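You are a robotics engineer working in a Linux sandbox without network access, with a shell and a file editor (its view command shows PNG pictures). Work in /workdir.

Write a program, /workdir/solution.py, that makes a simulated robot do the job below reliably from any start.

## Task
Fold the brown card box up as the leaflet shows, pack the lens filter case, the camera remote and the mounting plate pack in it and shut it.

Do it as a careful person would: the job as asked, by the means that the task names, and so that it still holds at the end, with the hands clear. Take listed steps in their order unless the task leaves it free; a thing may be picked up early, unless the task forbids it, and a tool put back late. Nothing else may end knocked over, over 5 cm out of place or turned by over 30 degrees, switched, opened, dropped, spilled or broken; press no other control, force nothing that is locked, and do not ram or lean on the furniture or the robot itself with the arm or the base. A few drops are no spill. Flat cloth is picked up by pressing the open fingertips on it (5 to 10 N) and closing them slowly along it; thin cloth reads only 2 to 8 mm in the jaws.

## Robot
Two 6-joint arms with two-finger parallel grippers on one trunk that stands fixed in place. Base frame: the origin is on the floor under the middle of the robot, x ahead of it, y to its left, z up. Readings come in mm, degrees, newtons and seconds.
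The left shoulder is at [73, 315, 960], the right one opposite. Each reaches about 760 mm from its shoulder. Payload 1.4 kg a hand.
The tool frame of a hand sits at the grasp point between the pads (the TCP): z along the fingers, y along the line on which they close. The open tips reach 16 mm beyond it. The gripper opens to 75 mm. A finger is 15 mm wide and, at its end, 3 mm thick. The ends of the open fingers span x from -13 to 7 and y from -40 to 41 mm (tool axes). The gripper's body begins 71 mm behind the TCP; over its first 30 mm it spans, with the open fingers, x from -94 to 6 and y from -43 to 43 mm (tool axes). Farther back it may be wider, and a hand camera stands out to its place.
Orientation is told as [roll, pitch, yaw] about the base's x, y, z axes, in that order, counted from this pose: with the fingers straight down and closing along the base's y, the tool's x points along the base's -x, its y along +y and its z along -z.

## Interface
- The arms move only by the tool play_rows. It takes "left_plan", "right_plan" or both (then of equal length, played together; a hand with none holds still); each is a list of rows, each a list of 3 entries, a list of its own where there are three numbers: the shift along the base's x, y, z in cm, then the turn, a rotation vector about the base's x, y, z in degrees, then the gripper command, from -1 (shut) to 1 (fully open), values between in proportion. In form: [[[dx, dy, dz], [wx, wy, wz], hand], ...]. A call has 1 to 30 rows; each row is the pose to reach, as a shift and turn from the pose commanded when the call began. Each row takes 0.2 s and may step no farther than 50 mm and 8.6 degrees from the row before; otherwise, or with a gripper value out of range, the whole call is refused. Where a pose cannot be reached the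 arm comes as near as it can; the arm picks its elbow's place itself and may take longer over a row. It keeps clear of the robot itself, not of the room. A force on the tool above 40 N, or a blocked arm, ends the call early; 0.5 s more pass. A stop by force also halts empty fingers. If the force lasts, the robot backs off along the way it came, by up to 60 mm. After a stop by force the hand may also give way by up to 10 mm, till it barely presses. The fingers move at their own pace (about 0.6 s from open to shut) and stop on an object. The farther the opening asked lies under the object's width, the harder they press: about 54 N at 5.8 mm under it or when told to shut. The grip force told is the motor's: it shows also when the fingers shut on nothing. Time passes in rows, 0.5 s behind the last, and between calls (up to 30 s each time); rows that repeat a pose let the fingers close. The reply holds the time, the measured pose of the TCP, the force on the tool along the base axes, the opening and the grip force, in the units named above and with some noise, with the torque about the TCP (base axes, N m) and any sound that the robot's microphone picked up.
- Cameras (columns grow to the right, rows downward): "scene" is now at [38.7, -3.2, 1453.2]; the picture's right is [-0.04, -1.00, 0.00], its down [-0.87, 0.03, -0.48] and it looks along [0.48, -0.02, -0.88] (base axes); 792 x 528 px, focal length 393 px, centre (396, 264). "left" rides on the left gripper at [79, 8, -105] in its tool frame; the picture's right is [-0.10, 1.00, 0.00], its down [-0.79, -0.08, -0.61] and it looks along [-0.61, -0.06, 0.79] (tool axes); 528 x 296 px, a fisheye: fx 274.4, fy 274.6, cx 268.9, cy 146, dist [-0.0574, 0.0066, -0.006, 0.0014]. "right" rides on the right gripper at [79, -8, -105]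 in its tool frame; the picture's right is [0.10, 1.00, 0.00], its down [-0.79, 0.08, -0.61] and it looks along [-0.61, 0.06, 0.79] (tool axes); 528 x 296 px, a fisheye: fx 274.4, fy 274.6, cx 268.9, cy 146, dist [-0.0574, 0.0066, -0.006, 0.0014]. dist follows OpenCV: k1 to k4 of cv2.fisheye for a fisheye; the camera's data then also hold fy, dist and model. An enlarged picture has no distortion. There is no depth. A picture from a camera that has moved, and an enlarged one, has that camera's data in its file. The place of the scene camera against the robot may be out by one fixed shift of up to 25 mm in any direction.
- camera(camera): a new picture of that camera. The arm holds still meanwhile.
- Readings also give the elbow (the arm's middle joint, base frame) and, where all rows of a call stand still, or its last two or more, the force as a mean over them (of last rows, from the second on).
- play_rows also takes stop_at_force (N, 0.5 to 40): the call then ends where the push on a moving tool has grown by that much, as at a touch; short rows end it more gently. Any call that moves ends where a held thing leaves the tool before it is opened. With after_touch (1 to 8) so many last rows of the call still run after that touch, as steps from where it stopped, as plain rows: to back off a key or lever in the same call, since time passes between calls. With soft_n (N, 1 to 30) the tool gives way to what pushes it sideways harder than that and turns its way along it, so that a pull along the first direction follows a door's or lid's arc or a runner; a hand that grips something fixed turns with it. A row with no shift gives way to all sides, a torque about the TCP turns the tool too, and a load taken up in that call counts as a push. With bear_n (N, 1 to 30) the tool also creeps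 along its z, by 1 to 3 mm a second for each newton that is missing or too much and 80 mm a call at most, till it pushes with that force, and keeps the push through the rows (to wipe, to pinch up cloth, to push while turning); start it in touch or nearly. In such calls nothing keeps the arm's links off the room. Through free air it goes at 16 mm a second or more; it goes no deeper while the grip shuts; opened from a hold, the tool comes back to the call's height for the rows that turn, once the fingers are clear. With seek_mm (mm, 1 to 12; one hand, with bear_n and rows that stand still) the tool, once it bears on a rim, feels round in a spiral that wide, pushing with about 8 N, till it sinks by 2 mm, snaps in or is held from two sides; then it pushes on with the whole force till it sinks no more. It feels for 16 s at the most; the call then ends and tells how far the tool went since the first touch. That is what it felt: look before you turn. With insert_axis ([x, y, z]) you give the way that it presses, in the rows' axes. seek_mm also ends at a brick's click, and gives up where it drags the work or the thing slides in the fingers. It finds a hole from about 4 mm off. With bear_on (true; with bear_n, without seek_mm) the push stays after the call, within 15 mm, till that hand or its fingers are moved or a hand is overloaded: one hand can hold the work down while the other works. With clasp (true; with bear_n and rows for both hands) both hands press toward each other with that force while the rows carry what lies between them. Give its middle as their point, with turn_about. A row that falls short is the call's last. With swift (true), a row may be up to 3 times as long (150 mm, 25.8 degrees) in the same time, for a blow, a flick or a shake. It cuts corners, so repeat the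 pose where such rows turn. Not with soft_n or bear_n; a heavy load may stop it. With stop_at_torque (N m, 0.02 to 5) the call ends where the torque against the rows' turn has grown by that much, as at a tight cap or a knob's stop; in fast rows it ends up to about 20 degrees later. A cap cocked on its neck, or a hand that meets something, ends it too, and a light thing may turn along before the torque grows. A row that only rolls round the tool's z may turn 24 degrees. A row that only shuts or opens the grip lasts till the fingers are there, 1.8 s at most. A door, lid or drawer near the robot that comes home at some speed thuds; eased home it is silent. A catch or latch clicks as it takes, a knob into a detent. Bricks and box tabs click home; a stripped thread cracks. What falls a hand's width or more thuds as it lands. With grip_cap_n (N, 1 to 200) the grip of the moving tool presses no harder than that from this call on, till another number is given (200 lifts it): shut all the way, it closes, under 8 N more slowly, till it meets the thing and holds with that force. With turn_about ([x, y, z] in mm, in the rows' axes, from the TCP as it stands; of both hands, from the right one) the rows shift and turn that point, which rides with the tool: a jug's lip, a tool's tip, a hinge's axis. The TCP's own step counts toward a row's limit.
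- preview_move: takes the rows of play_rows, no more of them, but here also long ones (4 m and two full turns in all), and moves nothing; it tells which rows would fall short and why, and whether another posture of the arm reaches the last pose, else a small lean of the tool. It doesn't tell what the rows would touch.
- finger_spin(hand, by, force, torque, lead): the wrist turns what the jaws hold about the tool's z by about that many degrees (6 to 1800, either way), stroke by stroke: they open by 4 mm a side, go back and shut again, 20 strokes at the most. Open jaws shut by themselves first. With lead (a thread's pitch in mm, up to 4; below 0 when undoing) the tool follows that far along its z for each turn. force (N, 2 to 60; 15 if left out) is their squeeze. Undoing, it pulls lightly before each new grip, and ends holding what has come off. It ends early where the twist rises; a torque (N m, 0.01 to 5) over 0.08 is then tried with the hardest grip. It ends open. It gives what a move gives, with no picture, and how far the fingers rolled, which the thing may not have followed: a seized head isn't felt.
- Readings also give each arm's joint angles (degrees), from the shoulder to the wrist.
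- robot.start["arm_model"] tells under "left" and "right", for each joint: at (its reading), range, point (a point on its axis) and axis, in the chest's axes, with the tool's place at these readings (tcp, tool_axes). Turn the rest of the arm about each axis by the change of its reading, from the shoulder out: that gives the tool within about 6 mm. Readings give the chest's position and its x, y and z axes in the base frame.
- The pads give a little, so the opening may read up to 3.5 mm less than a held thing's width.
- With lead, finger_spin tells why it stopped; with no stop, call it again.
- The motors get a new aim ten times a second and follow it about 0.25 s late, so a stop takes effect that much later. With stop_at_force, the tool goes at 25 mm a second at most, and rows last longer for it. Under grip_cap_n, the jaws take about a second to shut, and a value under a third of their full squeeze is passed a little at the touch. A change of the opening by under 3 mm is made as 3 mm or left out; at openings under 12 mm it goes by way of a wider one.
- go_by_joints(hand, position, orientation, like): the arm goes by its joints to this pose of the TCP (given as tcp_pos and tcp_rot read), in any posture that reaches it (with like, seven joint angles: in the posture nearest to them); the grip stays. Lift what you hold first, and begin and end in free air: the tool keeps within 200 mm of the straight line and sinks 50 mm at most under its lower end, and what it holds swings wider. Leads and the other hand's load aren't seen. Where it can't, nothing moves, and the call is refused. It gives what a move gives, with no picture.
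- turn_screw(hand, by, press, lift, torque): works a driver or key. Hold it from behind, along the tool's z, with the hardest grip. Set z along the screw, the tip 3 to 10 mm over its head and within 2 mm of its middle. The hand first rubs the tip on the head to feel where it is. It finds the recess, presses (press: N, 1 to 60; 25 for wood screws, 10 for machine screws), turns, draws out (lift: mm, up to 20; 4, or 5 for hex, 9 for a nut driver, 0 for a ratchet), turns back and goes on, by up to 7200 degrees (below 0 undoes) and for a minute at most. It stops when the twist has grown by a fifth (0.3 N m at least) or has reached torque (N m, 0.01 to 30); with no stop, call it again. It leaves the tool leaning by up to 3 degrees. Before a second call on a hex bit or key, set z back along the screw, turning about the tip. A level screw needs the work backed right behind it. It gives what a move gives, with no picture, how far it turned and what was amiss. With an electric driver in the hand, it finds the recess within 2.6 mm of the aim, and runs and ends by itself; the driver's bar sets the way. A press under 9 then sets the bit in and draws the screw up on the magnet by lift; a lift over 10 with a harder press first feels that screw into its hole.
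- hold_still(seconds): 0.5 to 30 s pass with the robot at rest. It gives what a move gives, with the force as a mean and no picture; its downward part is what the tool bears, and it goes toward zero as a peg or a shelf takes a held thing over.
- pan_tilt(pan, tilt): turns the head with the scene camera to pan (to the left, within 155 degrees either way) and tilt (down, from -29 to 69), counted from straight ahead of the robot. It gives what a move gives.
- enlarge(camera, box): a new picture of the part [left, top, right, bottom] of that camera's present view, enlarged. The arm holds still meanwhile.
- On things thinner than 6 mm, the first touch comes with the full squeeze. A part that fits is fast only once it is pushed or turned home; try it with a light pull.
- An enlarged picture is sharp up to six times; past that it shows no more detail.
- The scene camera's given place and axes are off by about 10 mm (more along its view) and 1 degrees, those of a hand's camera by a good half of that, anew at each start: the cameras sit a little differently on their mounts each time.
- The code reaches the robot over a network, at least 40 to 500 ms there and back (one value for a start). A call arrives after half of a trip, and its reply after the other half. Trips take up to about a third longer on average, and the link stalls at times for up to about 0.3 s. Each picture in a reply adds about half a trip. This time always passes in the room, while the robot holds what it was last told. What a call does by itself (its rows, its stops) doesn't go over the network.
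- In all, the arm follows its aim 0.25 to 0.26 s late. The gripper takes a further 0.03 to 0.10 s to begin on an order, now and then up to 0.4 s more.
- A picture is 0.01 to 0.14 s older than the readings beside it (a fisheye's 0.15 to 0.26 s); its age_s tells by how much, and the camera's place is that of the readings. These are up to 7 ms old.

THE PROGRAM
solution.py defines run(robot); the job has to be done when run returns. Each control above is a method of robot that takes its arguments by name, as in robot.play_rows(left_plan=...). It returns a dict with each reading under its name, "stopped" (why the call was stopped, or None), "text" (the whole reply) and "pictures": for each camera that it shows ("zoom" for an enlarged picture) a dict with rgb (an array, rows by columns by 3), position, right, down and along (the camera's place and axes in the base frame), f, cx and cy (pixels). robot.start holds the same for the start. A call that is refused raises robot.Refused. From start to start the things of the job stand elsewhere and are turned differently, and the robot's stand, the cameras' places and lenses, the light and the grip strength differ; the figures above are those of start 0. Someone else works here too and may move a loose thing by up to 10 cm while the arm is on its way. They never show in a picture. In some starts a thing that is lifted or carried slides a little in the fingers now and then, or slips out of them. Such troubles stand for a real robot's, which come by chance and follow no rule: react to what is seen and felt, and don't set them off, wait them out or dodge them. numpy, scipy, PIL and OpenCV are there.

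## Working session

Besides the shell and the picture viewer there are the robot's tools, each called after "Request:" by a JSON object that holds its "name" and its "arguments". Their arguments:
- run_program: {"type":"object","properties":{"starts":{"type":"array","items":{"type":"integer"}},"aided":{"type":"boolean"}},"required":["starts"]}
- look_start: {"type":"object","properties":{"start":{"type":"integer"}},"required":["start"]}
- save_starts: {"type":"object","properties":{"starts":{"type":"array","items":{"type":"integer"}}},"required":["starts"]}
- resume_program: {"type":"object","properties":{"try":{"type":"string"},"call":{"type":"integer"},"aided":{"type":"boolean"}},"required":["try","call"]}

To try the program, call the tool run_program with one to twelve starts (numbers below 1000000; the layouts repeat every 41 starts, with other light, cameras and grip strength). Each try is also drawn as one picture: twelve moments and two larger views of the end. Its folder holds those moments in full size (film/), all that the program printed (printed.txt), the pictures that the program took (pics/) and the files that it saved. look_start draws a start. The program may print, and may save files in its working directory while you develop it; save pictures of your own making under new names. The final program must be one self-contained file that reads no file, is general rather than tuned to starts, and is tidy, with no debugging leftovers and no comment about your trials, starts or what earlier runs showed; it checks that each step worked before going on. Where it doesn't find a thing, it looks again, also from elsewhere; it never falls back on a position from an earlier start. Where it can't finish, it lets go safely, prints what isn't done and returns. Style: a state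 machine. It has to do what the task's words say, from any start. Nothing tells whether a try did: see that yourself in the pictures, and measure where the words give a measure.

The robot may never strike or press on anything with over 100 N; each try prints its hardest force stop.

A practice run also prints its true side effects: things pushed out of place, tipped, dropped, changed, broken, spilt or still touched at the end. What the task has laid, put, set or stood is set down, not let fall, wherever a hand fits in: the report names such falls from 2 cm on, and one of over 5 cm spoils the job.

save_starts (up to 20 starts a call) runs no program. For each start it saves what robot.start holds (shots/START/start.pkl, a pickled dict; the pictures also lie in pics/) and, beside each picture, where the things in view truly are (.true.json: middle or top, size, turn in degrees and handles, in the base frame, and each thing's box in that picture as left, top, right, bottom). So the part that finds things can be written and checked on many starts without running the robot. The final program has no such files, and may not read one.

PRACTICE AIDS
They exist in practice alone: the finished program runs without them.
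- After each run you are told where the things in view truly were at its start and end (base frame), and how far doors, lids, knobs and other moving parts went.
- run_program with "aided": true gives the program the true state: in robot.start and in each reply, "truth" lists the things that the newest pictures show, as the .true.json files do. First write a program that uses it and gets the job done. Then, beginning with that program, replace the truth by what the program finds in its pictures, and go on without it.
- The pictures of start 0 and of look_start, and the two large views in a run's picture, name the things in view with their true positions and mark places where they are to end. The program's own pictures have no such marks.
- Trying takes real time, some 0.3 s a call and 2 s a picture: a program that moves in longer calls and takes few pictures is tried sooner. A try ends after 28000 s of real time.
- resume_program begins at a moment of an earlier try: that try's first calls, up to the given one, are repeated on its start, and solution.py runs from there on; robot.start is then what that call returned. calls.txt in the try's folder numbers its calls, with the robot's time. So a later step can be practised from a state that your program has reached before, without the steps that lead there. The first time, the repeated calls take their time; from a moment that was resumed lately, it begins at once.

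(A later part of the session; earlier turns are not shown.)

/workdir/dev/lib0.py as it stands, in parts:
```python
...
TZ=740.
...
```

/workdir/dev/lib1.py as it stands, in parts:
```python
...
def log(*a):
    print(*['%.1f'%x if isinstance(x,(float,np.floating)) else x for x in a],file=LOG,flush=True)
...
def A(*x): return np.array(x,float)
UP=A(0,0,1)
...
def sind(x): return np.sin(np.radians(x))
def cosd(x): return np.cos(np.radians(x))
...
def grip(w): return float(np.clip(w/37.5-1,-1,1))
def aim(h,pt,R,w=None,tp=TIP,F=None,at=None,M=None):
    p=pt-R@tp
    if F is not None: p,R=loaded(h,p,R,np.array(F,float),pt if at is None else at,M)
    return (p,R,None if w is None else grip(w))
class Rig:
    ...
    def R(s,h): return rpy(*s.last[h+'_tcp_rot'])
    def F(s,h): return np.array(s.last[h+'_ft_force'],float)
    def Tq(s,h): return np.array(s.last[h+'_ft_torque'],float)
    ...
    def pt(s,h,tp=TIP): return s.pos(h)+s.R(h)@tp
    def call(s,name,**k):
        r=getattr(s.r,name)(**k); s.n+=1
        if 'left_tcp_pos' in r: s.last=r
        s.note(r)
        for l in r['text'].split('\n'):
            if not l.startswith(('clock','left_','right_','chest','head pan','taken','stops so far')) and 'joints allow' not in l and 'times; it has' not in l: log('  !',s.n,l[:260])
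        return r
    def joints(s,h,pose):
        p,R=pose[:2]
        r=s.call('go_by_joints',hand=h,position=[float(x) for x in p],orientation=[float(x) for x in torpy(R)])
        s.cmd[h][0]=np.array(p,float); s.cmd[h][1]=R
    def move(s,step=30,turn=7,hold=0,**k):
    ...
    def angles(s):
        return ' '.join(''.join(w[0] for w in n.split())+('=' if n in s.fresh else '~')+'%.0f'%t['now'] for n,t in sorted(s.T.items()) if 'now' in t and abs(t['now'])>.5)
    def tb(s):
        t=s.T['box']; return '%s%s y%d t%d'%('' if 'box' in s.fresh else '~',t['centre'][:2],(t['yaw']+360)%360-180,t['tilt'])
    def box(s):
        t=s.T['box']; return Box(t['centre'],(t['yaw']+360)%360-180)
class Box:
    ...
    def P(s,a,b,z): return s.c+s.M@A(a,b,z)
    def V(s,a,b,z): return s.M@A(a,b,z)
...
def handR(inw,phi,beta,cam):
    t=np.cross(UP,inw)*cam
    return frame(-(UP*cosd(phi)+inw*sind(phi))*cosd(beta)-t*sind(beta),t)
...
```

Request:
{"name": "run_program", "arguments": {"starts": [15,27,30], "aided": true}}

```text
start 15: the program ran to its end; ended at 123 s after 80 calls; force stops 0; side effects: none; picture: runs/017_start15/film.png
truly, at the start (base frame, mm): brown card box middle [357.0, 23.0, 741.0], turned -165.0 degrees; lens filter case middle [436.0, 271.0, 748.0], turned 69.0 degrees; brown card box inside top [357.0, 22.0, 743.0], turned -165.0 degrees; camera remote middle [612.0, 343.0, 748.0], turned 163.0 degrees; mounting plate pack middle [316.0, -389.0, 748.0], turned -71.0 degrees; brown card box wall top middle [318.0, 172.0, 741.0], turned to -0.0 degrees (shut 90.0, open 0.0); brown card box front wall middle [327.0, 141.0, 741.0], turned to -0.0 degrees (shut 90.0, open 0.0); brown card box inner wall middle [310.0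, 204.0, 741.0], turned to -0.0 degrees (shut 90.0, open 0.0); brown card box back wall middle [388.0, -94.0, 741.0], turned to -0.0 degrees (shut 90.0, open 0.0); brown card box right back ear middle [269.0, -121.0, 741.0], turned to 0.0 degrees (shut 90.0, open 0.0); brown card box left front ear middle [445.0, 167.0, 741.0], turned to -0.0 degrees (shut 90.0, open 0.0); brown card box right side middle [240.0, -7.0, 741.0], turned to -0.0 degrees (shut 90.0, open 0.0); brown card box right front ear middle [210.0, 107.0, 741.0], turned to -0.0 degrees (shut 90.0, open 0.0); brown card box lid middle [417.0, -207.0, 741.0], turned to 0.0 degrees (shut 90.0, open 0.0); brown card box right lid wing middle [311.0, -238.0, 741.0], turned to 0.0 degrees (shut 90.0, open 0.0); brown card box left side middle [474.0, 54.0, 741.0], turned to 0.0 degrees (shut 90.0, open 0.0)
truly, at the end (base frame, mm): brown card box middle [445.0, -6.0, 741.0], turned 176.0 degrees; lens filter case middle [436.0, 271.0, 748.0], turned 69.0 degrees; brown card box inside top [445.0, -7.0, 743.0], turned 176.0 degrees; camera remote middle [612.0, 343.0, 748.0], turned 163.0 degrees; mounting plate pack middle [293.0, -401.0, 748.0], turned -59.0 degrees; brown card box lid flap middle [423.0, -354.0, 742.0], turned to 0.3 degrees (shut 90.0, open 0.0); brown card box right lid wing middle [320.0, -239.0, 742.0], turned to 0.3 degrees (shut 90.0, open 0.0); brown card box lid middle [430.0, -242.0, 742.0], turned to -0.0 degrees (shut 90.0, open 0.0); brown card box right back ear middle [318.0, -116.0, 750.0], turned to 0.0 degrees (shut 90.0, open 0.0); brown card box left lid wing middle [540.0, -253.0, 742.0], turned to 0.2 degrees (shut 90.0, open 0.0)
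truly, parts that move: brown card box wall top turns from 90 (shut) to 0 (open) degrees: -0 at the start, -0 to 0.2 on the way, 0.1 at the end; brown card box front wall turns from 90 (shut) to 0 (open) degrees: -0 at the start, -0.1 to 0.3 on the way, 0 at the end; brown card box inner wall turns from 90 (shut) to 0 (open) degrees: -0 at the start, -0 to 0.1 on the way, 0 at the end; brown card box back wall turns from 90 (shut) to 0 (open) degrees: -0 at the start, -0 to 0.1 on the way, 0 at the end; brown card box right back ear turns from 90 (shut) to 0 (open) degrees: 0 at the start, 0 to 0.1 on the way, 0 at the end; brown card box left front ear turns from 90 (shut) to 0 (open) degrees: -0 at the start, -0 to 0.2 on the way, 0.2 at the end; brown card box right side turns from 90 (shut) to 0 (open) degrees: -0 at the start, -0 to 44.6 on the way, 16.4 at the end; brown card box right front ear turns from 90 (shut) to 0 (open) degrees: -0 at the start, -0 to 0.1 on the way, 0.1 at the end
ls~4 rs~16

start 27: the program ran to its end; ended at 59 s after 46 calls; force stops 0; side effects: none; picture: runs/017_start27/film.png
truly, at the start (base frame, mm): brown card box middle [377.0, 47.0, 741.0], turned 169.0 degrees; lens filter case middle [515.0, 429.0, 748.0], turned -109.0 degrees; brown card box inside top [377.0, 46.0, 743.0], turned 169.0 degrees; camera remote middle [286.0, 415.0, 748.0], turned 89.0 degrees; mounting plate pack middle [282.0, -368.0, 748.0], turned 92.0 degrees; brown card box lid flap middle [311.0, -295.0, 741.0], turned to 0.0 degrees (shut 90.0, open 0.0); brown card box right front ear middle [281.0, 186.0, 741.0], turned to -0.0 degrees (shut 90.0, open 0.0); brown card box wall top middle [406.0, 199.0, 741.0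], turned to -0.0 degrees (shut 90.0, open 0.0); brown card box inner wall middle [412.0, 231.0, 741.0], turned to -0.0 degrees (shut 90.0, open 0.0); brown card box front wall middle [400.0, 166.0, 741.0], turned to -0.0 degrees (shut 90.0, open 0.0); brown card box lid middle [332.0, -186.0, 741.0], turned to 0.0 degrees (shut 90.0, open 0.0); brown card box left lid wing middle [440.0, -210.0, 741.0], turned to 0.0 degrees (shut 90.0, open 0.0); brown card box right side middle [258.0, 70.0, 741.0], turned to -0.0 degrees (shut 90.0, open 0.0); brown card box right lid wing middle [223.0, -169.0, 741.0], turned to 0.0 degrees (shut 90.0, open 0.0); brown card box left front ear middle [518.0, 140.0, 741.0], turned to -0.0 degrees (shut 90.0, open 0.0); brown card box left side middle [496.0, 24.0, 741.0], turned to 0.0 degrees (shut 90.0, open 0.0)
truly, at the end (base frame, mm): brown card box middle [413.0, 9.0, 741.0], turned 165.0 degrees; lens filter case middle [515.0, 429.0, 748.0], turned -109.0 degrees; brown card box inside top [412.0, 7.0, 743.0], turned 165.0 degrees; camera remote middle [286.0, 415.0, 748.0], turned 89.0 degrees; mounting plate pack middle [280.0, -372.0, 748.0], turned 87.0 degrees; brown card box lid flap middle [323.0, -328.0, 742.0], turned to 0.1 degrees (shut 90.0, open 0.0); brown card box lid middle [351.0, -220.0, 742.0], turned to -0.0 degrees (shut 90.0, open 0.0); brown card box right lid wing middle [244.0, -195.0, 742.0], turned to 0.2 degrees (shut 90.0, open 0.0); brown card box left lid wing middle [457.0, -252.0, 742.0], turned to 0.1 degrees (shut 90.0, open 0.0); brown card box right front ear middle [326.0, 154.0, 742.0], turned to 0.1 degrees (shut 90.0, open 0.0); brown card box inner wall middle [461.0, 189.0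, 742.0], turned to -0.0 degrees (shut 90.0, open 0.0)
truly, parts that move: brown card box lid flap turns from 90 (shut) to 0 (open) degrees: 0 at the start, 0 to 0.1 on the way, 0.1 at the end; brown card box right front ear turns from 90 (shut) to 0 (open) degrees: -0 at the start, -0 to 0.1 on the way, 0.1 at the end; brown card box wall top turns from 90 (shut) to 0 (open) degrees: -0 at the start, -0 to 0.2 on the way, 0.1 at the end; brown card box inner wall turns from 90 (shut) to 0 (open) degrees: -0 at the start, -0 to -0 on the way, -0 at the end; brown card box front wall turns from 90 (shut) to 0 (open) degrees: -0 at the start, -0 to 0.1 on the way, -0 at the end; brown card box lid turns from 90 (shut) to 0 (open) degrees: 0 at the start, -0.1 to 0 on the way, -0 at the end; brown card box left lid wing turns from 90 (shut) to 0 (open) degrees: 0 at the start, 0 to 0.1 on the way, 0.1 at the end; brown card box right side turns from 90 (shut) to 0 (open) degrees: -0 at the start, -0 to 8.9 on the way, 0.1 at the end
ls~5

start 30: the program ran to its end; ended at 74 s after 48 calls; force stops 0; side effects: none; picture: runs/017_start30/film.png
truly, at the start (base frame, mm): brown card box middle [421.0, 76.0, 741.0], turned 167.0 degrees; lens filter case middle [622.0, 358.0, 748.0], turned -97.0 degrees; brown card box inside top [421.0, 75.0, 743.0], turned 167.0 degrees; camera remote middle [381.0, 396.0, 748.0], turned 38.0 degrees; mounting plate pack middle [331.0, -448.0, 748.0], turned -130.0 degrees; brown card box right front ear middle [329.0, 218.0, 741.0], turned to -0.0 degrees (shut 90.0, open 0.0); brown card box right back ear middle [277.0, -12.0, 741.0], turned to 0.0 degrees (shut 90.0, open 0.0); brown card box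 right lid wing middle [260.0, -134.0, 741.0], turned to 0.0 degrees (shut 90.0, open 0.0); brown card box right side middle [303.0, 103.0, 741.0], turned to -0.0 degrees (shut 90.0, open 0.0); brown card box front wall middle [448.0, 195.0, 741.0], turned to -0.0 degrees (shut 90.0, open 0.0); brown card box wall top middle [455.0, 227.0, 741.0], turned to -0.0 degrees (shut 90.0, open 0.0); brown card box back wall middle [394.0, -42.0, 741.0], turned to -0.0 degrees (shut 90.0, open 0.0); brown card box inner wall middle [462.0, 258.0, 741.0], turned to -0.0 degrees (shut 90.0, open 0.0); brown card box lid middle [369.0, -155.0, 741.0], turned to 0.0 degrees (shut 90.0, open 0.0); brown card box lid flap middle [344.0, -264.0, 741.0], turned to 0.0 degrees (shut 90.0, open 0.0); brown card box left lid wing middle [475.0, -183.0, 741.0], turned to 0.0 degrees (shut 90.0, open 0.0)
truly, at the end (base frame, mm): brown card box middle [412.0, 26.0, 741.0], turned 164.0 degrees; lens filter case middle [622.0, 358.0, 748.0], turned -97.0 degrees; brown card box inside top [411.0, 24.0, 743.0], turned 164.0 degrees; camera remote middle [381.0, 396.0, 748.0], turned 38.0 degrees; mounting plate pack middle [331.0, -448.0, 748.0], turned -130.0 degrees; brown card box lid flap middle [317.0, -310.0, 742.0], turned to 0.1 degrees (shut 90.0, open 0.0); brown card box lid middle [347.0, -202.0, 741.0], turned to -0.0 degrees (shut 90.0, open 0.0); brown card box right lid wing middle [240.0, -176.0, 742.0], turned to 0.1 degrees (shut 90.0, open 0.0); brown card box left lid wing middle [452.0, -236.0, 742.0], turned to 0.1 degrees (shut 90.0, open 0.0); brown card box right front ear middle [327.0, 172.0, 744.0], turned to 0.6 degrees (shut 90.0, open 0.0); brown card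 box inner wall middle [462.0, 206.0, 742.0], turned to -0.0 degrees (shut 90.0, open 0.0)
truly, parts that move: brown card box right front ear turns from 90 (shut) to 0 (open) degrees: -0 at the start, -0 to 0.6 on the way, 0.6 at the end; brown card box right back ear turns from 90 (shut) to 0 (open) degrees: 0 at the start, 0 to 0.1 on the way, 0.1 at the end; brown card box right lid wing turns from 90 (shut) to 0 (open) degrees: 0 at the start, 0 to 0.1 on the way, 0.1 at the end; brown card box right side turns from 90 (shut) to 0 (open) degrees: -0 at the start, -0 to 9.1 on the way, 3.6 at the end; brown card box front wall turns from 90 (shut) to 0 (open) degrees: -0 at the start, -0 to 0.2 on the way, -0 at the end; brown card box wall top turns from 90 (shut) to 0 (open) degrees: -0 at the start, -0 to 0.2 on the way, 0.1 at the end; brown card box back wall turns from 90 (shut) to 0 (open) degrees: -0 at the start, -0 to 0.1 on the way, 0 at the end; brown card box inner wall turns from 90 (shut) to 0 (open) degrees: -0 at the start, -0 to -0 on the way, -0 at the end
rfe=1 rs~4
```

```bash
cd /workdir; ls runs | tail -3; cat runs/*start15/log.txt | cut -c1-200
```

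```text
017_start15
017_start27
017_start30
drag [404.0, -2.0] y-3 t0
14 above [11.7 -0.8 12.7] [-63.2  -0.6  10.3] phi -1.8 w 74.9 gf 0.0 F [-0.7 -0.4  0.2] T -0.02 [404.0, -2.0] y-3 t0 
15 down [ 7.6 -5.   3.6] [-66.9  -3.6   4.2] phi 0.4 w 74.5 gf 0.0 F [ 1.2 -1.5 21. ] T 0.54 [404.0, -2.0] y-3 t0 
16 level -27 [ 8.9 -6.3  2.9] [-65.6  -5.6   4.6] phi 1.3 w 74.5 gf 0.2 F [-4.  -2.2 19.6] T -0.80 [404.0, -2.0] y-3 t0 
17 level 44 [ 6.4 -6.3  2.4] [-68.1  -6.2   3.1] phi 0.5 w 74.5 gf 0.1 F [ 2. -3. 24.] T 0.56 [404.0, -3.0] y-3 t0 
18 level -25 [ 9.  -6.6  2.7] [-65.5  -6.5   4.7] phi 1.5 w 74.5 gf 0.0 F [-2.6 -1.2 21. ] T -0.79 [404.0, -3.0] y-3 t0 
19 level 40 [ 7.  -6.3  2.6] [-67.5  -6.5   3.4] phi 0.6 w 74.5 gf 0.1 F [ 1.7 -1.8 23.2] T 0.29 [404.0, -3.0] y-3 t0 
20 shut [ 0.9 -7.4  3.1] [-65.3  -7.2   3.6] phi 0.4 w 66.2 gf 4.7 F [ 0.7  0.2 18.9] T 0.11 [404.0, -3.0] y-3 t0 
21 roll 8 [ 2.3 -7.8  4. ] [-62.1  -7.4  14.2] phi 9.0 w 65.2 gf 11.2 F [-3.9 -0.9 20.9] T -0.83 [404.0, -3.0] y-3 t0 rs=10
22 roll 20 [ 2.4 -7.8  5.7] [-56.9  -7.2  28.2] phi 20.8 w 63.4 gf 9.3 F [-1.2  0.1 18.8] T -0.75 [404.0, -3.0] y-3 t0 rs=23
23 roll 38 [-0.3 -8.1  7.3] [-41.6  -7.4  41. ] phi 39.3 w 53.3 gf 0.0 F [-1.2  1.  19.1] T -0.28 [406.0, -3.0] y-3 t0 rs=13
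25 back [-10.   -9.    5.5] [-83.4  -9.1  18.2] phi 9.8 w 74.5 gf 0.1 F [-1.1 -1.1 19. ] T -0.63 [400.0, -5.0] y-2 t0 rs=12
26 again [-10.7 -10.8   4.6] [-65.4 -10.9  13.1] phi 8.9 w 55.4 gf 9.4 F [-3.1 -0.9 23.4] T -0.62 [400.0, -5.0] y-2 t0 rs=10
27 roll 8 [ -9.6 -11.6   4.8] [-63.8 -11.3  16.4] phi 12.0 w 55.4 gf 9.1 F [-3.6 -2.1 23.4] T -0.62 [400.0, -5.0] y-2 t0 rs=13
28 roll 20 [ -7.8 -11.2   6.4] [-58.  -11.   28.2] phi 23.4 w 54.7 gf 15.3 F [-0.9 -1.2 19.9] T -0.65 [400.0, -5.0] y-2 t0 rs=25
29 roll 38 [ -5.7 -10.6   7.9] [-46.9 -10.2  43.4] phi 40.8 w 54.4 gf 12.3 F [-3.2 -2.1 20.7] T -0.53 [400.0, -5.0] y-2 t0 rs=43
31 back [-9.5 -9.9  5.6] [-83.  -10.   17.9] phi 9.5 w 74.5 gf 0.0 F [-1.6 -2.3 19.6] T -0.64 [400.0, -5.0] y-2 t0 rs=12
32 again [-10.7 -11.3   4.7] [-64.8 -11.4  12.9] phi 8.6 w 54.7 gf 14.9 F [-3.3 -1.3 23.3] T -0.65 [400.0, -5.0] y-2 t0 rs=11
33 roll 8 [-10.7 -11.7   5.1] [-64.3 -11.8  16.1] phi 11.6 w 54.7 gf 15.3 F [-2.9 -1.3 23.2] T -0.62 [400.0, -5.0] y-2 t0 rs=14
34 roll 20 [ -8.4 -11.    6.4] [-58.5 -10.9  28.2] phi 23.5 w 54.7 gf 16.0 F [-2.9 -1.7 21.8] T -0.64 [400.0, -5.0] y-2 t0 rs=26
35 roll 38 [ -5.6 -10.9   7.9] [-46.9 -10.6  43.4] phi 40.6 w 54.4 gf 14.6 F [-3.4 -2.  21.9] T -0.49 [400.0, -5.0] y-2 t0 rs=43
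37 back [-9.8 -9.8  5.6] [-82.5  -9.8  18.2] phi 9.9 w 73.8 gf 0.1 F [-2.  -2.4 19.9] T -0.65 [400.0, -5.0] y-2 t0 rs=13
38 again [-10.8 -11.2   4.7] [-65.3 -11.4  13.2] phi 8.9 w 55.1 gf 8.6 F [-2.9 -2.6 23.7] T -0.64 [399.0, -5.0] y-2 t0 rs=12
39 roll 8 [-10.4 -11.6   5.1] [-64.3 -11.8  16.3] phi 11.8 w 55.1 gf 16.3 F [-2.9 -0.9 24.4] T -0.72 [399.0, -5.0] y-2 t0 rs=14
40 roll 20 [ -9.1 -11.2   6.8] [-58.9 -11.2  28.7] phi 23.8 w 54.4 gf 11.6 F [-0.9 -2.3 22.8] T -0.66 [399.0, -5.0] y-2 t0 rs=27
41 roll 38 [ -6.  -11.    7.8] [-47.2 -10.8  43.4] phi 40.8 w 54.4 gf 12.1 F [-2.3 -1.6 20.3] T -0.54 [399.0, -5.0] y-2 t0 rs=44
43 back [ -9.4 -10.1   5.4] [-82.7 -10.   18.3] phi 10.0 w 74.5 gf 0.1 F [-4.4 -3.2 21.2] T -0.73 [399.0, -5.0] y-2 t0 rs=13
44 again [-11.2 -11.2   4.8] [-65.6 -11.1  13.7] phi 9.2 w 55.1 gf 8.2 F [-3.1 -2.6 25.4] T -0.73 [399.0, -5.0] y-2 t0 rs=12
45 roll 8 [-10.8 -11.1   5.1] [-64.6 -11.   16.9] phi 12.3 w 55.1 gf 15.1 F [-2.6 -0.7 22.7] T -0.60 [399.0, -5.0] y-2 t0 rs=15
46 roll 20 [ -8.7 -11.3   6.3] [-58.9 -11.1  29. ] phi 24.3 w 55.1 gf 15.9 F [-2.3 -1.4 21.7] T -0.54 [399.0, -5.0] y-2 t0 rs=27
47 roll 38 [ -6.5 -10.9   7.8] [-47.3 -10.4  43.8] phi 41.4 w 54.4 gf 13.0 F [-2.1 -1.8 20.1] T -0.48 [399.0, -5.0] y-2 t0 rs=45
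49 back [-10.9  -9.4   5.4] [-84.2  -9.2  18.7] phi 10.3 w 74.5 gf 0.1 F [-2.8 -2.1 20.3] T -0.65 [399.0, -5.0] y-2 t0 rs=13
50 again [-11.7 -11.1   4.6] [-65.7 -11.   13.3] phi 9.1 w 54.7 gf 7.9 F [-2.7 -1.9 25.2] T -0.69 [398.0, -4.0] y-2 t0 rs=12
51 grip [-11.3  -9.4   8.2] [-61.1  -9.8  22.3] phi 15.8 w 51.8 gf 15.8 F [-3.5 -0.1 14.5] T -0.29 [398.0, -4.0] y-2 t0 rs=19
52 over [-12.8 -10.   10.4] [-57.4 -10.1  31.4] phi 25.2 w 49.3 gf 15.8 F [-3.2 -2.4 14.9] T -0.37 [399.0, -4.0] y-2 t0 rs=29
53 over [-11.3 -10.5  11.8] [-53.  -10.5  38. ] phi 32.2 w 49.3 gf 16.5 F [-0.7 -0.  13.3] T -0.36 [399.0, -4.0] y-2 t0 rs=36
54 upright [-4.6 -5.2 11.3] [-39.4  -5.6  14. ] phi 4.4 w 34.9 gf 8.3 F [-2.1  1.5  4.9] T -0.18 [423.0, -5.0] y-3 t0 rs=11
56 free [  4.2 -10.4  93.7] [-36.  -10.5  96. ] phi 3.2 w 40.3 gf 0.1 F [-1.5  0.4 -1.3] T -0.02 [426.0, -5.0] y-3 t0 rs=16
62 above [ 9.7 -0.3 14.3] [-65.2  -0.1  11.8] phi -1.9 w 74.9 gf 0.1 F [2.4 0.1 0.7] T 0.04 [426.0, -5.0] y-3 t0 rs=16
63 down [12.1  1.7  3.5] [-62.7   2.5   0.2] phi -2.5 w 74.9 gf 0.2 F [ 0.9  1.1 18.1] T -0.62 [426.0, -5.0] y-3 t0 rs=16
64 level 34 [12.1  2.1  4. ] [-62.2   2.3  -1.3] phi -4.1 w 74.5 gf 0.0 F [ 4.1  1.1 18.6] T 0.46 [426.0, -6.0] y-3 t0 rs=16
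65 level -28 [13.3  0.4  4. ] [-61.6   1.2   1.9] phi -1.6 w 74.9 gf 0.1 F [-3.4 -0.5 19.1] T -0.67 [426.0, -6.0] y-3 t0 rs=16
66 level 38 [12.8  1.   3.7] [-61.9   2.1  -0.8] phi -3.4 w 74.9 gf 0.1 F [ 0.6  0.7 18.6] T -0.66 [426.0, -6.0] y-3 t0 rs=16
67 level 35 [11.7  4.5  4.1] [-62.6   4.3  -1.7] phi -4.5 w 74.5 gf 0.1 F [ 3.3  1.6 19. ] T 0.71 [426.0, -6.0] y-3 t0 rs=16
68 shut [7.1 4.9 3.4] [-56.9   4.9  -1.2] phi -4.2 w 64.1 gf 7.1 F [ 1.4 -0.3 18. ] T -0.19 [428.0, -6.0] y-3 t0 rs=16
69 roll 8 [7.2 2.4 3.6] [-55.6   2.1   8.4] phi 4.4 w 63.0 gf 10.5 F [-1.9 -0.7 18. ] T -0.76 [428.0, -6.0] y-3 t0 ls=9 rs=16
70 roll 20 [2.  5.2 2.6] [-47.7   5.1  17.1] phi 16.3 w 51.8 gf 0.0 F [-0.5 -1.1 16.9] T -0.39 [427.0, -7.0] y-3 t0 ls=5 rs=16
  ! 71 stopped in row 3 (right hand): the arm was blocked (hand on something outside); the commanded pose is now the measured one
71 roll 38 [-5.2  4.2  6.5] [-22.3   3.9  18.5] phi 35.0 w 20.9 gf 0.1 F [1.9 1.3 0.5] T 0.07 [429.0, -7.0] y-3 t0 ls=5 rs=16
72 grip [-6.6  7.4  5.2] [-6.6  7.4  5.2] phi 5.5 w 0.0 gf 0.1 F [ 2.5 -0.2  7.6] T 0.06 [429.0, -7.0] y-3 t0 ls=4 rs=16
73 over [-5.8  6.2  4.6] [-5.8  6.2  4.6] phi 13.8 w 0.0 gf 0.0 F [-0.3 -0.2  9.6] T -0.06 [429.0, -7.0] y-3 t0 ls=3 rs=16
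74 over [-6.7  7.3  3.7] [-6.7  7.3  3.7] phi 21.6 w 0.0 gf 0.0 F [ 1.2  0.1 11.5] T -0.01 [429.0, -7.0] y-3 t0 ls=3 rs=16
75 upright [-7.   7.9  6.4] [-7.   7.9  6.4] phi -3.0 w 0.0 gf 0.0 F [4.4 3.1 4.1] T 0.06 [430.0, -7.0] y-3 t0 ls=3 rs=16
77 free [17.  10.3 85.9] [-22.9   9.8  82.9] phi -4.3 w 40.0 gf 0.2 F [-3.9 -2.   0.1] T -0.06 [445.0, -6.0] y-4 t0 ls=4 rs=16
```

```bash
cd /workdir && head -14 runs/017_start27/log.txt | cut -c1-170; grep -A12 -n "above" runs/017_start27/log.txt | tail -13 | cut -c1-170;  head -13 runs/017_start30/log.txt | cut -c1-170; ls -la --time-style=full-iso runs/017_start*/log.txt; cat runs/017_start30/printed.txt
```

```text
drag [404.0, 14.0] y-15 t0
12 above [11.  -0.7 11.6] [-63.9  -0.6   9.1] phi -1.9 w 75.0 gf 0.2 F [0.2 1.6 1.7] T 0.02 [404.0, 14.0] y-15 t0 
13 down [ 6.8 -4.   6.7] [-68.2  -4.4   4.3] phi -1.8 w 75.0 gf 0.1 F [-2.5 -3.7 25.2] T -0.48 [404.0, 14.0] y-15 t0 
14 shut [ 5.2 -6.1  6.3] [-67.5  -6.5   3.8] phi -1.9 w 72.8 gf 4.4 F [-0.1  1.  19.3] T -0.17 [404.0, 14.0] y-15 t0 
15 roll 8 [ 5.4 -4.1  7.7] [-63.4  -4.6  14.3] phi 5.5 w 69.1 gf 10.6 F [ 0.2 -0.3 17.1] T -0.80 [403.0, 14.0] y-15 t0 rs=9
16 roll 20 [ 2.7 -5.6  7.8] [-42.1  -4.6  22.1] phi 17.6 w 47.1 gf 0.0 F [ 3.3  1.8 15.2] T -0.34 [400.0, 14.0] y-15 t0 
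17 roll 38 [ 2.5 -7.2  6.9] [-13.2  -6.6  17.9] phi 34.8 w 19.2 gf 0.0 F [ 4.1  1.2 15.5] T -0.07 [397.0, 15.0] y-14 t0 
18 grip [-2.1 -6.4  9.4] [-2.1 -6.4  9.4] phi 9.6 w 0.0 gf 0.0 F [1.  0.8 6.8] T 0.09 [394.0, 16.0] y-14 t0 
19 over [-2.7 -7.3  9.2] [-2.7 -7.3  9.2] phi 17.0 w 0.0 gf 0.2 F [ 0.8 -0.5  6.5] T -0.03 [394.0, 16.0] y-14 t0 
20 over [-2.1 -7.7  8.8] [-2.1 -7.7  8.8] phi 25.0 w 0.0 gf 0.0 F [ 0.5 -0.9  6.6] T -0.03 [394.0, 16.0] y-14 t0 
21 upright [-3.2 -5.5 10.6] [-3.2 -5.5 10.6] phi 0.5 w 0.0 gf 0.1 F [0.4 0.5 4.8] T -0.01 [394.0, 16.0] y-14 t0 
23 free [16.2 -7.3 95.6] [-23.8  -7.4  96.2] phi 0.9 w 40.0 gf 0.0 F [-0.5  0.1 -1.4] T -0.00 [400.0, 14.0] y-14 t0 
28 above [10.9  0.5 11.8] [-64.1   0.4   9.2] phi -2.0 w 75.0 gf 0.0 F [ 1.7  0.9 -0.9] T 0.01 [400.0, 14.0] y-14 t0 
29 down [11.5  4.5  3.8] [-62.9   3.8   3. ] phi -0.6 w 74.4 gf 0.1 F [ 5.2  1.2 20.6] T 0.48 [400.0, 14.0] y-14 t0 
13:28 above [10.9  0.5 11.8] [-64.1   0.4   9.2] phi -2.0 w 75.0 gf 0.0 F [ 1.7  0.9 -0.9] T 0.01 [400.0, 14.0] y-14 t0 
14-29 down [11.5  4.5  3.8] [-62.9   3.8   3. ] phi -0.6 w 74.4 gf 0.1 F [ 5.2  1.2 20.6] T 0.48 [400.0, 14.0] y-14 t0 
15-30 level -27 [14.1  2.9  4.1] [-60.8   3.1   5.1] phi 0.8 w 75.0 gf 0.1 F [-2.9  0.  19.5] T -0.83 [400.0, 14.0] y-14 t0 
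16-31 level 45 [11.2  4.6  4. ] [-63.5   5.2   3.2] phi -0.6 w 74.7 gf 0.0 F [ 3.1  1.  18.7] T 0.42 [400.0, 14.0] y-14 t0 
17-32 level -25 [14.1  3.   3.9] [-60.8   3.7   5.1] phi 1.0 w 75.0 gf 0.1 F [-3.4 -0.9 19.5] T -0.77 [400.0, 14.0] y-14 t0 
18-33 level 42 [11.9  5.1  4. ] [-62.8   6.    3.1] phi -0.7 w 74.7 gf 0.1 F [ 4.3  2.4 20.2] T 0.39 [400.0, 14.0] y-14 t0 
19-34 shut [9.9 4.7 4.3] [-58.    5.3   3.7] phi -0.5 w 67.9 gf 7.1 F [-3.5 -0.9 18. ] T -0.58 [400.0, 14.0] y-14 t0 
20-35 roll 8 [10.1  3.9  4.9] [-56.4   4.5  12.9] phi 6.8 w 67.0 gf 12.7 F [-0.8 -0.5 20.2] T -0.93 [400.0, 14.0] y-14 t0 ls=8
21-36 roll 20 [7.6 5.1 6.4] [-43.9   5.1  24.3] phi 19.2 w 54.6 gf 0.0 F [ 0.6 -0.5 18.6] T -0.53 [400.0, 13.0] y-15 t0 ls=5
22-  ! 37 stopped in row 4 (right hand): the arm was blocked (hand on something outside); the commanded pose is now the measured one
23-37 roll 38 [-1.1  0.4 17.2] [-19.4   0.1  31.5] phi 38.2 w 23.2 gf 0.1 F [ 0.2 -0.9  0.2] T 0.04 [403.0, 12.0] y-15 t0 ls=5
24-38 grip [-1.9  6.5  9.5] [-1.9  6.5  9.5] phi 9.4 w 0.0 gf 7.2 F [0.5 0.5 4.4] T 0.04 [403.0, 12.0] y-15 t0 ls=5
25-39 over [-0.5  6.5  9.5] [-0.5  6.5  9.5] phi 17.7 w 0.0 gf 7.6 F [ 1.1  0.9 13. ] T -0.08 [403.0, 12.0] y-15 t0 ls=5
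drag [423.0, 29.0] y-15 t0
12 above [10.6 -0.  12.3] [-64.   -0.2   9.8] phi -1.9 w 74.6 gf 0.1 F [ 0.9 -0.6  1.4] T 0.02 [423.0, 29.0] y-15 t0 
13 down [ 6.2 -4.9  7.4] [-68.   -5.4   4.7] phi -2.1 w 74.3 gf 0.1 F [-2.8 -3.2 26.9] T -0.87 [423.0, 29.0] y-15 t0 
14 level 34 [ 5.8 -5.1  7.1] [-68.5  -5.7   2.2] phi -3.8 w 74.4 gf 0.1 F [-3.6 -3.1 25.7] T -0.87 [423.0, 29.0] y-15 t0 
15 level 36 [ 3.4 -5.8  4.3] [-70.8  -6.7  -1.4] phi -4.4 w 74.4 gf 0.1 F [ 0.4 -5.2 27.7] T 0.19 [423.0, 29.0] y-15 t0 
16 level -7 [ 5.9 -4.9  6. ] [-68.3  -5.5   0.5] phi -4.2 w 74.4 gf 0.1 F [-3.1 -4.  25.7] T -0.56 [423.0, 29.0] y-15 t0 
17 shut [ 3.5 -5.6  7.5] [-64.9  -6.    2.1] phi -4.5 w 68.6 gf 3.8 F [-0.8 -0.4 20.3] T -0.09 [422.0, 30.0] y-15 t0 
18 roll 8 [ 1.6 -3.7  7.8] [-59.   -4.2  11.7] phi 3.7 w 60.8 gf 7.6 F [-0.9  1.1 15.7] T -0.67 [421.0, 30.0] y-15 t0 rs=9
19 roll 20 [-8.1 -5.9  5.4] [-45.7  -5.6  17.4] phi 17.7 w 39.5 gf 0.1 F [ 0.7  2.  13.7] T -0.20 [417.0, 29.0] y-16 t0 rs=2
20 roll 38 [-15.4 -13.4   0.7] [-15.4 -13.4   0.7] phi 35.1 w 0.0 gf 15.2 F [-1.6  2.8 11.2] T 0.17 [406.0, 26.0] y-16 t0 rfe=1 rs=3
21 grip [-15.9  -9.1   6.8] [-15.9  -9.1   6.8] phi 7.1 w 0.0 gf 15.4 F [ 1.6 -0.5  9.5] T 0.09 [406.0, 26.0] y-16 t0 rfe=1 rs=3
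22 over [-15.7 -10.2   5.9] [-15.7 -10.2   5.9] phi 14.8 w 0.0 gf 15.2 F [2.  3.  4.5] T -0.02 [406.0, 26.0] y-16 t0 rfe=1 rs=3
23 over [-16.4  -9.8   4.7] [-16.4  -9.8   4.7] phi 22.8 w 0.0 gf 14.9 F [4.  3.1 6.5] T 0.05 [406.0, 26.0] y-16 t0 rfe=1 rs=3
-rw-r--r-- 1 agent agent 6624 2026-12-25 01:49:46.581641188 +0000 runs/017_start15/log.txt
-rw-r--r-- 1 agent agent 3226 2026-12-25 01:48:26.867207044 +0000 runs/017_start27/log.txt
-rw-r--r-- 1 agent agent 3800 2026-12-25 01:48:39.649638364 +0000 runs/017_start30/log.txt
rfe=1 rs~4
```

```bash
cd /workdir && cat > dev/fold2.py <<'E'
class Crease:
    def __init__(s,g,h,c,inw,L,beta,cam,name):
        s.g,s.h,s.c,s.inw,s.L,s.beta,s.cam,s.name=g,h,c,inw,L,beta,cam,name
        s.t=np.cross(UP,inw); s.sy=np.sign(handR(inw,0,beta,cam)[:,1]@inw); s.bias=A(0,0,0); s.lev=0
    def f1(s,w): return A(0,s.sy*w/2,16)
    def phi(s): return np.degrees(np.arcsin(-s.sy*s.g.R(s.h)[2,1]))
    def loc(s,p): return A((p-s.c)@s.inw,(p-s.c)@s.t,p[2]-TZ)
    def at(s,u,z): return s.c+s.inw*u+UP*z
    def st(s,tag):
        g,h=s.g,s.h; w=g.w(h)
        log(g.n,tag,s.loc(g.pt(h,s.f1(w))),s.loc(g.pt(h,s.f1(-w))),'phi',s.phi(),'w',w,'gf',g.last[h+'_grasp_force'],'F',A(g.F(h)@s.inw,g.F(h)@s.t,g.F(h)[2]),'T %.2f'%(g.Tq(h)@s.t),g.tb(),g.angles())
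    def pose(s,u,z,ph,y,gw,P=0,x=0,Fu=0):
        """tool point y (inward of the middle) at (u,z); press P at u=x"""
        return aim(s.h,s.at(u,z)+s.bias,handR(s.inw,ph+s.lev,s.beta,s.cam),gw,s.f1(2*y),s.inw*Fu-UP*P,s.at(x,0))
    def go(s,*poses,**k): return s.g.move(**{s.h:list(poses)},**k)
    def arc(s,th,ph,hh,P,under=4,M=.35):
        r=th-ph; w=hh*cosd(r)/sind(r)+3/sind(r)
        return s.pose(-s.L*cosd(th)-hh*sind(ph),s.L*sind(th)+1.5-hh*cosd(ph),ph,-w/2,max(0,w-under) if r<85 else 0,P,min(150,M*1000/max(P,1)) if P else 0)
    def raise_(s,th0,th1,ph1,hold=0):
        L=s.L; u2=-L*cosd(th0); z=4 if th0<30 else min(L*sind(th0)-25,15); hh=L*sind(th0)-z+1.5
        w=min(75,L*cosd(th0)+30)
        s.g.joints(s.h,s.pose(u2-10,90,0,-w/2,w))
        s.go(s.pose(u2-10,90,0,-w/2,w),hold=1)
        s.go(s.pose(u2-10,z+8,0,-w/2,w),hold=1); s.st('down')
        s.go(s.pose(u2-10,z,0,-w/2,w,3,u2+w/2)); s.st('down')
        n=8; k=np.linspace(0,1,n+1)
        ps=[s.arc(th0+(th1-th0)*f,ph1*min(1,f*1.2),hh,8,M=.35*min(1,f*3)) for f in k]
        s.go(ps[0],hold=2,grip_cap_n=35); s.st('pinch')
        s.go(*ps[1:5]); s.st('half')
        s.go(*ps[5:],hold=1+hold); s.st('top')
        b=s.arc(th1-25,max(0,ph1-25),hh,3,M=0)
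        s.go(b); s.st('ease')
        s.go((None,None,grip(60)),hold=2); s.st('open')
        s.go(s.pose(-15,100,0,0,60)); s.g.call('camera',camera=s.h); s.st('free')
E
cat > dev/e6.py <<'E'
def run(robot):
    g=Rig(robot); g.call('camera',camera='scene')
    th=16
    for th1,ph1,hold in((70,20,0),(95,10,0),(110,20,0),(110,20,25),(125,35,0)):
        B=g.box(); C=Crease(g,'right',B.P(-91.6,0,0),B.V(1,0,0),59,30,-1,'right side')
        C.raise_(th,th1,ph1,hold); th=g.T['right side']['now']; log('=== rest',th,'right side' in g.fresh)
    print(g.angles())
E
cat dev/lib1.py dev/fold2.py dev/e6.py > solution.py; sed -n 55,60p runs/017_start15/calls.txt | cut -c1-150
```

```text
55 87.8 s play_rows
56 89.2 s play_rows
57 89.5 s camera
58 91.6 s go_by_joints
59 93.0 s play_rows
60 94.0 s play_rows
```

Request:
{"name": "resume_program", "arguments": {"try": "017_start15", "call": 56, "aided": true}}

```text
start 15: the program ran to its end; ended at 174 s after 56 calls; force stops 0; side effects: none; picture: runs/018_start15/film.png
truly, at the start (base frame, mm): brown card box middle [357.0, 23.0, 741.0], turned -165.0 degrees; lens filter case middle [436.0, 271.0, 748.0], turned 69.0 degrees; brown card box inside top [357.0, 22.0, 743.0], turned -165.0 degrees; camera remote middle [612.0, 343.0, 748.0], turned 163.0 degrees; mounting plate pack middle [316.0, -389.0, 748.0], turned -71.0 degrees; brown card box wall top middle [318.0, 172.0, 741.0], turned to -0.0 degrees (shut 90.0, open 0.0); brown card box front wall middle [327.0, 141.0, 741.0], turned to -0.0 degrees (shut 90.0, open 0.0); brown card box inner wall middle [310.0, 204.0, 741.0], turned to -0.0 degrees (shut 90.0, open 0.0); brown card box back wall middle [388.0, -94.0, 741.0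], turned to -0.0 degrees (shut 90.0, open 0.0); brown card box right back ear middle [269.0, -121.0, 741.0], turned to 0.0 degrees (shut 90.0, open 0.0); brown card box left front ear middle [445.0, 167.0, 741.0], turned to -0.0 degrees (shut 90.0, open 0.0); brown card box right side middle [240.0, -7.0, 741.0], turned to -0.0 degrees (shut 90.0, open 0.0); brown card box right front ear middle [210.0, 107.0, 741.0], turned to -0.0 degrees (shut 90.0, open 0.0); brown card box lid middle [417.0, -207.0, 741.0], turned to 0.0 degrees (shut 90.0, open 0.0); brown card box right lid wing middle [311.0, -238.0, 741.0], turned to 0.0 degrees (shut 90.0, open 0.0); brown card box left side middle [474.0, 54.0, 741.0], turned to 0.0 degrees (shut 90.0, open 0.0)
truly, at the end (base frame, mm): brown card box middle [444.0, -21.0, 741.0], turned 175.0 degrees; lens filter case middle [436.0, 271.0, 748.0], turned 69.0 degrees; brown card box inside top [444.0, -23.0, 743.0], turned 175.0 degrees; camera remote middle [612.0, 343.0, 748.0], turned 163.0 degrees; mounting plate pack middle [293.0, -401.0, 748.0], turned -59.0 degrees; brown card box right side middle [343.0, -13.0, 769.0], turned to 68.9 degrees (shut 90.0, open 0.0); brown card box right back ear middle [333.0, -130.0, 769.0], turned to -0.0 degrees (shut 90.0, open 0.0); brown card box right front ear middle [352.0, 104.0, 769.0], turned to -0.0 degrees (shut 90.0, open 0.0); brown card box back wall middle [435.0, -142.0, 742.0], turned to 0.0 degrees (shut 90.0, open 0.0); brown card box front wall middle [454.0, 100.0, 742.0], turned to 0.1 degrees (shut 90.0, open 0.0); brown card box wall top middle [457.0, 132.0, 742.0], turned to 0.1 degrees (shut 90.0, open 0.0); brown card box inner wall middle [459.0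, 165.0, 742.0], turned to -0.0 degrees (shut 90.0, open 0.0); brown card box left side middle [565.0, -31.0, 742.0], turned to 0.3 degrees (shut 90.0, open 0.0); brown card box right lid wing middle [316.0, -253.0, 742.0], turned to 0.3 degrees (shut 90.0, open 0.0); brown card box lid middle [426.0, -258.0, 742.0], turned to -0.0 degrees (shut 90.0, open 0.0); brown card box left back ear middle [556.0, -148.0, 742.0], turned to 1.0 degrees (shut 90.0, open 0.0)
truly, parts that move: brown card box wall top turns from 90 (shut) to 0 (open) degrees: -0 at the start, -0 to 0.2 on the way, 0.1 at the end; brown card box front wall turns from 90 (shut) to 0 (open) degrees: -0 at the start, -0.1 to 0.4 on the way, 0.1 at the end; brown card box inner wall turns from 90 (shut) to 0 (open) degrees: -0 at the start, -0 to 0.1 on the way, -0 at the end; brown card box back wall turns from 90 (shut) to 0 (open) degrees: -0 at the start, -0 to 1 on the way, 0 at the end; brown card box right back ear turns from 90 (shut) to 0 (open) degrees: 0 at the start, 0 to 0.1 on the way, -0 at the end; brown card box left front ear turns from 90 (shut) to 0 (open) degrees: -0 at the start, -0 to 0.1 on the way, 0.1 at the end; brown card box right side turns from 90 (shut) to 0 (open) degrees: -0 at the start, -0 to 123.9 on the way, 68.9 at the end; brown card box right front ear turns from 90 (shut) to 0 (open) degrees: -0 at the start, -0 to 0.1 on the way, -0 at the end
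lbe=1 rs=69
```

```bash
cd /workdir && cat > tools/L <<'E'
#!/bin/bash
# L [start] : log of the newest run
cd /workdir; d=$(ls -d runs/*start$1* | tail -1); [ -n "$1" ] && d=$(ls -d runs/*start$1 runs/*start$1_* 2>/dev/null | sort | tail -1); echo $d; cut -c1-190 $d/log.txt
E
chmod +x tools/L; tools/L
```

```text
runs/018_start15
4 down [ 8.8  1.1 14.3] [-66.1   1.3  13.9] phi -0.3 w 74.9 gf 0.2 F [0.1 0.  1.1] T 0.06 [426.0, -5.0] y-3 t0 rs=16
5 down [ 6.1 -3.8  5.5] [-68.8  -3.6   6. ] phi 0.3 w 74.9 gf 0.1 F [-1.9 -0.9  6.4] T -0.22 [426.0, -5.0] y-3 t0 rs=16
6 pinch [-3.4 -4.7  5.2] [-58.5  -4.8   5.8] phi 0.6 w 55.1 gf 2.3 F [-1.  -1.4  9.5] T -0.23 [426.0, -5.0] y-3 t0 rs=18
7 half [-18.1  -5.2  22. ] [-48.4  -5.   28.6] phi 12.3 w 31.0 gf 18.9 F [1.1 0.2 8.9] T -0.47 [427.0, -6.0] y-3 t0 rs=42
8 top [-10.   -5.6  41.8] [-22.9  -5.4  46.5] phi 20.1 w 13.7 gf 19.9 F [ 0.2 -1.   8.9] T -0.33 [427.0, -6.0] y-3 t0 rs=75
9 ease [-32.3 -11.9  20.5] [-46.  -11.8  20.9] phi 1.6 w 13.7 gf 0.0 F [1.4 1.5 1.1] T -0.01 [440.0, -10.0] y-3 t0 rs=16
10 open [-11.7 -11.9  19. ] [-71.4 -11.4  21.1] phi 2.0 w 59.8 gf 0.1 F [1.4 0.3 0.8] T -0.01 [442.0, -11.0] y-3 t0 rs=26
12 free [12.4 -1.9 93.5] [-47.4  -1.8  93.8] phi 0.3 w 59.8 gf 0.1 F [-0.5  0.7 -0.4] T 0.01 [442.0, -11.0] y-3 t0 rs=26
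=== rest 25.9 True
15 down [14.6  1.7 14.9] [-59.9   2.1  14.6] phi -0.2 w 74.5 gf 0.1 F [ 0.7 -0.1  0.1] T -0.03 [442.0, -11.0] y-3 t0 rs=26
16 down [ 9.5 -3.4  5.7] [-65.   -3.3   6.4] phi 0.5 w 74.5 gf 0.0 F [-1.5 -1.6  6.8] T -0.18 [442.0, -11.0] y-3 t0 rs=26
17 pinch [-1.4 -3.9  5.1] [-53.2  -3.8   5.4] phi 0.3 w 51.8 gf 0.0 F [-0.3 -1.   7.8] T -0.22 [444.0, -11.0] y-3 t0 rs=28
18 half [-14.2  -7.1  23.7] [-38.5  -6.8  26.8] phi 7.4 w 24.5 gf 10.0 F [-1.  -0.8  7.8] T -0.31 [442.0, -12.0] y-3 t0 rs=56
19 top [-4.9 -4.8 32.8] [-7.  -4.7 33.3] phi 12.6 w 2.2 gf 33.3 F [-0.6 -0.3  7.7] T -0.10 [433.0, -9.0] y-3 t0 rs=100
20 ease [-9.2 -4.9 27.3] [-17.1  -4.8  27.4] phi 0.2 w 7.9 gf 2.5 F [1.5 1.4 1.9] T -0.08 [440.0, -13.0] y-4 t0 rs=78
21 open [ 9.6 -9.6 23.5] [-50.9  -9.   25. ] phi 1.5 w 60.5 gf 0.1 F [1.3 0.4 0.2] T -0.01 [442.0, -14.0] y-4 t0 rs=51
23 free [16.7 -1.1 94.5] [-43.8  -0.9  94.7] phi 0.2 w 60.5 gf 0.0 F [ 1.3  0.8 -0.3] T 0.00 [442.0, -14.0] y-4 t0 rs=51
=== rest 50.8 True
26 down [20.1  0.6 25.8] [-47.6   0.5  25.6] phi -0.2 w 67.7 gf 0.0 F [-1.1 -1.6 -0.1] T -0.01 [442.0, -14.0] y-4 t0 rs=51
27 down [12.2 -8.   7.6] [-55.5  -7.9   9.2] phi 1.4 w 67.7 gf 0.0 F [0.2 0.8 1.4] T 0.06 [442.0, -14.0] y-4 t0 rs=51
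28 pinch [-6.9 -8.5  6.4] [-31.4  -8.2   6.2] phi -0.6 w 24.5 gf 1.8 F [3.3 0.5 2.9] T -0.12 [439.0, -13.0] y-4 t0 rs=63
29 half [-17.3 -13.9   7.7] [-28.1 -13.7  10.4] phi 14.2 w 11.2 gf 2.2 F [-0.8 -0.2  0.7] T -0.16 [425.0, -17.0] y-5 t0 rs=91
30 top [ -2.7 -14.9   8.7] [ -4.8 -14.9   9.6] phi 22.4 w 2.2 gf 31.4 F [-2.3  0.   2. ] T -0.13 [438.0, -17.0] y-4 t0 rs=110
31 ease [ -6.4 -12.1  14.8] [ -8.6 -12.   14.9] phi 1.6 w 2.2 gf 31.3 F [ 2.3  1.2 -1.3] T -0.02 [437.0, -17.0] y-3 t1 bw=1 lbe=1 rs=88
32 open [ 21.1 -10.7  15.8] [-38.7 -10.2  17.5] phi 1.6 w 59.8 gf 0.1 F [ 1.   0.5 -0.1] T 0.04 [444.0, -18.0] y-4 t0 lbe=1 rs=57
34 free [14.4 -3.9 96.4] [-45.4  -3.8  96.8] phi 0.3 w 59.8 gf 0.1 F [-0.2  0.1 -1.6] T -0.05 [444.0, -18.0] y-4 t0 lbe=1 rs=57
=== rest 57.2 True
37 down [20.5  1.1 27.1] [-42.1   1.2  26.8] phi -0.3 w 62.6 gf 0.1 F [ 0.9 -0.   0.3] T 0.01 [444.0, -18.0] y-4 t0 lbe=1 rs=57
38 down [13.9 -7.7  8.5] [-48.6  -7.6  10.1] phi 1.4 w 62.6 gf 0.1 F [ 1.2  1.4 -0.5] T 0.05 [444.0, -18.0] y-4 t0 lbe=1 rs=57
39 pinch [-3.4 -8.8  5.9] [-30.8  -8.5   5.8] phi -0.1 w 27.4 gf 1.1 F [-0.9  0.4  3.2] T -0.11 [440.0, -18.0] y-4 t0 lbe=1 rs=65
40 half [-11.7 -11.7   7.9] [-25.6 -11.5  11.4] phi 14.4 w 14.4 gf 1.0 F [ 0.7 -0.2  3.6] T -0.12 [432.0, -19.0] y-5 t0 lbe=1 rs=88
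41 top [ -6.9 -12.9   8.5] [ -8.9 -12.9   9.4] phi 23.0 w 2.2 gf 33.7 F [-2.4  0.1  2.9] T -0.18 [435.0, -19.0] y-4 t0 lbe=1 rs=110
42 ease [ -8.6 -12.   11.7] [-10.8 -11.9  11.8] phi 2.2 w 2.2 gf 33.2 F [ 1.9  0.7 -1.1] T -0.06 [437.0, -20.0] y-4 t1 lbe=1 rs=89
43 open [ 19.5 -10.6  12.2] [-40.3 -10.1  14. ] phi 1.7 w 59.8 gf 0.0 F [-0.3  0.6 -0.2] T 0.02 [439.0, -20.0] y-4 t0 lbe=1 rs=64
45 free [13.5 -0.9 97.4] [-46.3  -0.8  97.4] phi -0.0 w 59.8 gf 0.0 F [ 3.2  1.1 -0.4] T -0.03 [439.0, -20.0] y-4 t0 lbe=1 rs=64
=== rest 63.9 True
48 down [20.6  1.2 26. ] [-34.8   1.3  25.7] phi -0.3 w 55.4 gf 0.0 F [-1.2 -0.3  0.5] T 0.06 [439.0, -20.0] y-4 t0 lbe=1 rs=64
49 down [11.5 -8.8  6.8] [-43.9  -8.6   8. ] phi 1.3 w 55.4 gf 0.1 F [0.2 0.9 0.2] T 0.04 [439.0, -20.0] y-4 t0 lbe=1 rs=64
50 pinch [-4.6 -8.7  6.3] [-24.8  -8.6   6.3] phi -0.2 w 20.2 gf 0.7 F [2.2 1.1 3.5] T -0.08 [436.0, -20.0] y-4 t0 lbe=1 rs=70
51 half [ -6.7 -11.4   8.2] [-14.7 -11.2  11.4] phi 21.8 w 8.6 gf 2.7 F [-1.5 -0.9  4.3] T -0.19 [432.0, -21.0] y-4 t0 lbe=1 rs=101
52 top [-0.2 -9.8  9.1] [-2.  -9.8 10.5] phi 37.1 w 2.2 gf 32.7 F [-2.8 -0.3  6.4] T -0.27 [435.0, -19.0] y-4 t0 lbe=1 rs=124
53 ease [-2.9 -8.5 10.7] [-5.1 -8.5 11.2] phi 11.9 w 2.2 gf 33.6 F [-1.2 -1.   1.8] T -0.05 [437.0, -21.0] y-4 t1 bw=1 lbe=1 rs=100
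54 open [27.4 -7.2  8.1] [-31.9  -6.6  19.7] phi 11.0 w 60.5 gf 0.1 F [-0.1 -0.5  0.8] T 0.04 [444.0, -21.0] y-5 t0 lbe=1 rs=69
56 free [ 16.8   0.5 100.1] [-43.7   0.5 100.2] phi 0.1 w 60.5 gf 0.0 F [ 0.3  0.8 -0.8] T -0.04 [444.0, -21.0] y-5 t0 lbe=1 rs=69
=== rest 68.9 True
```

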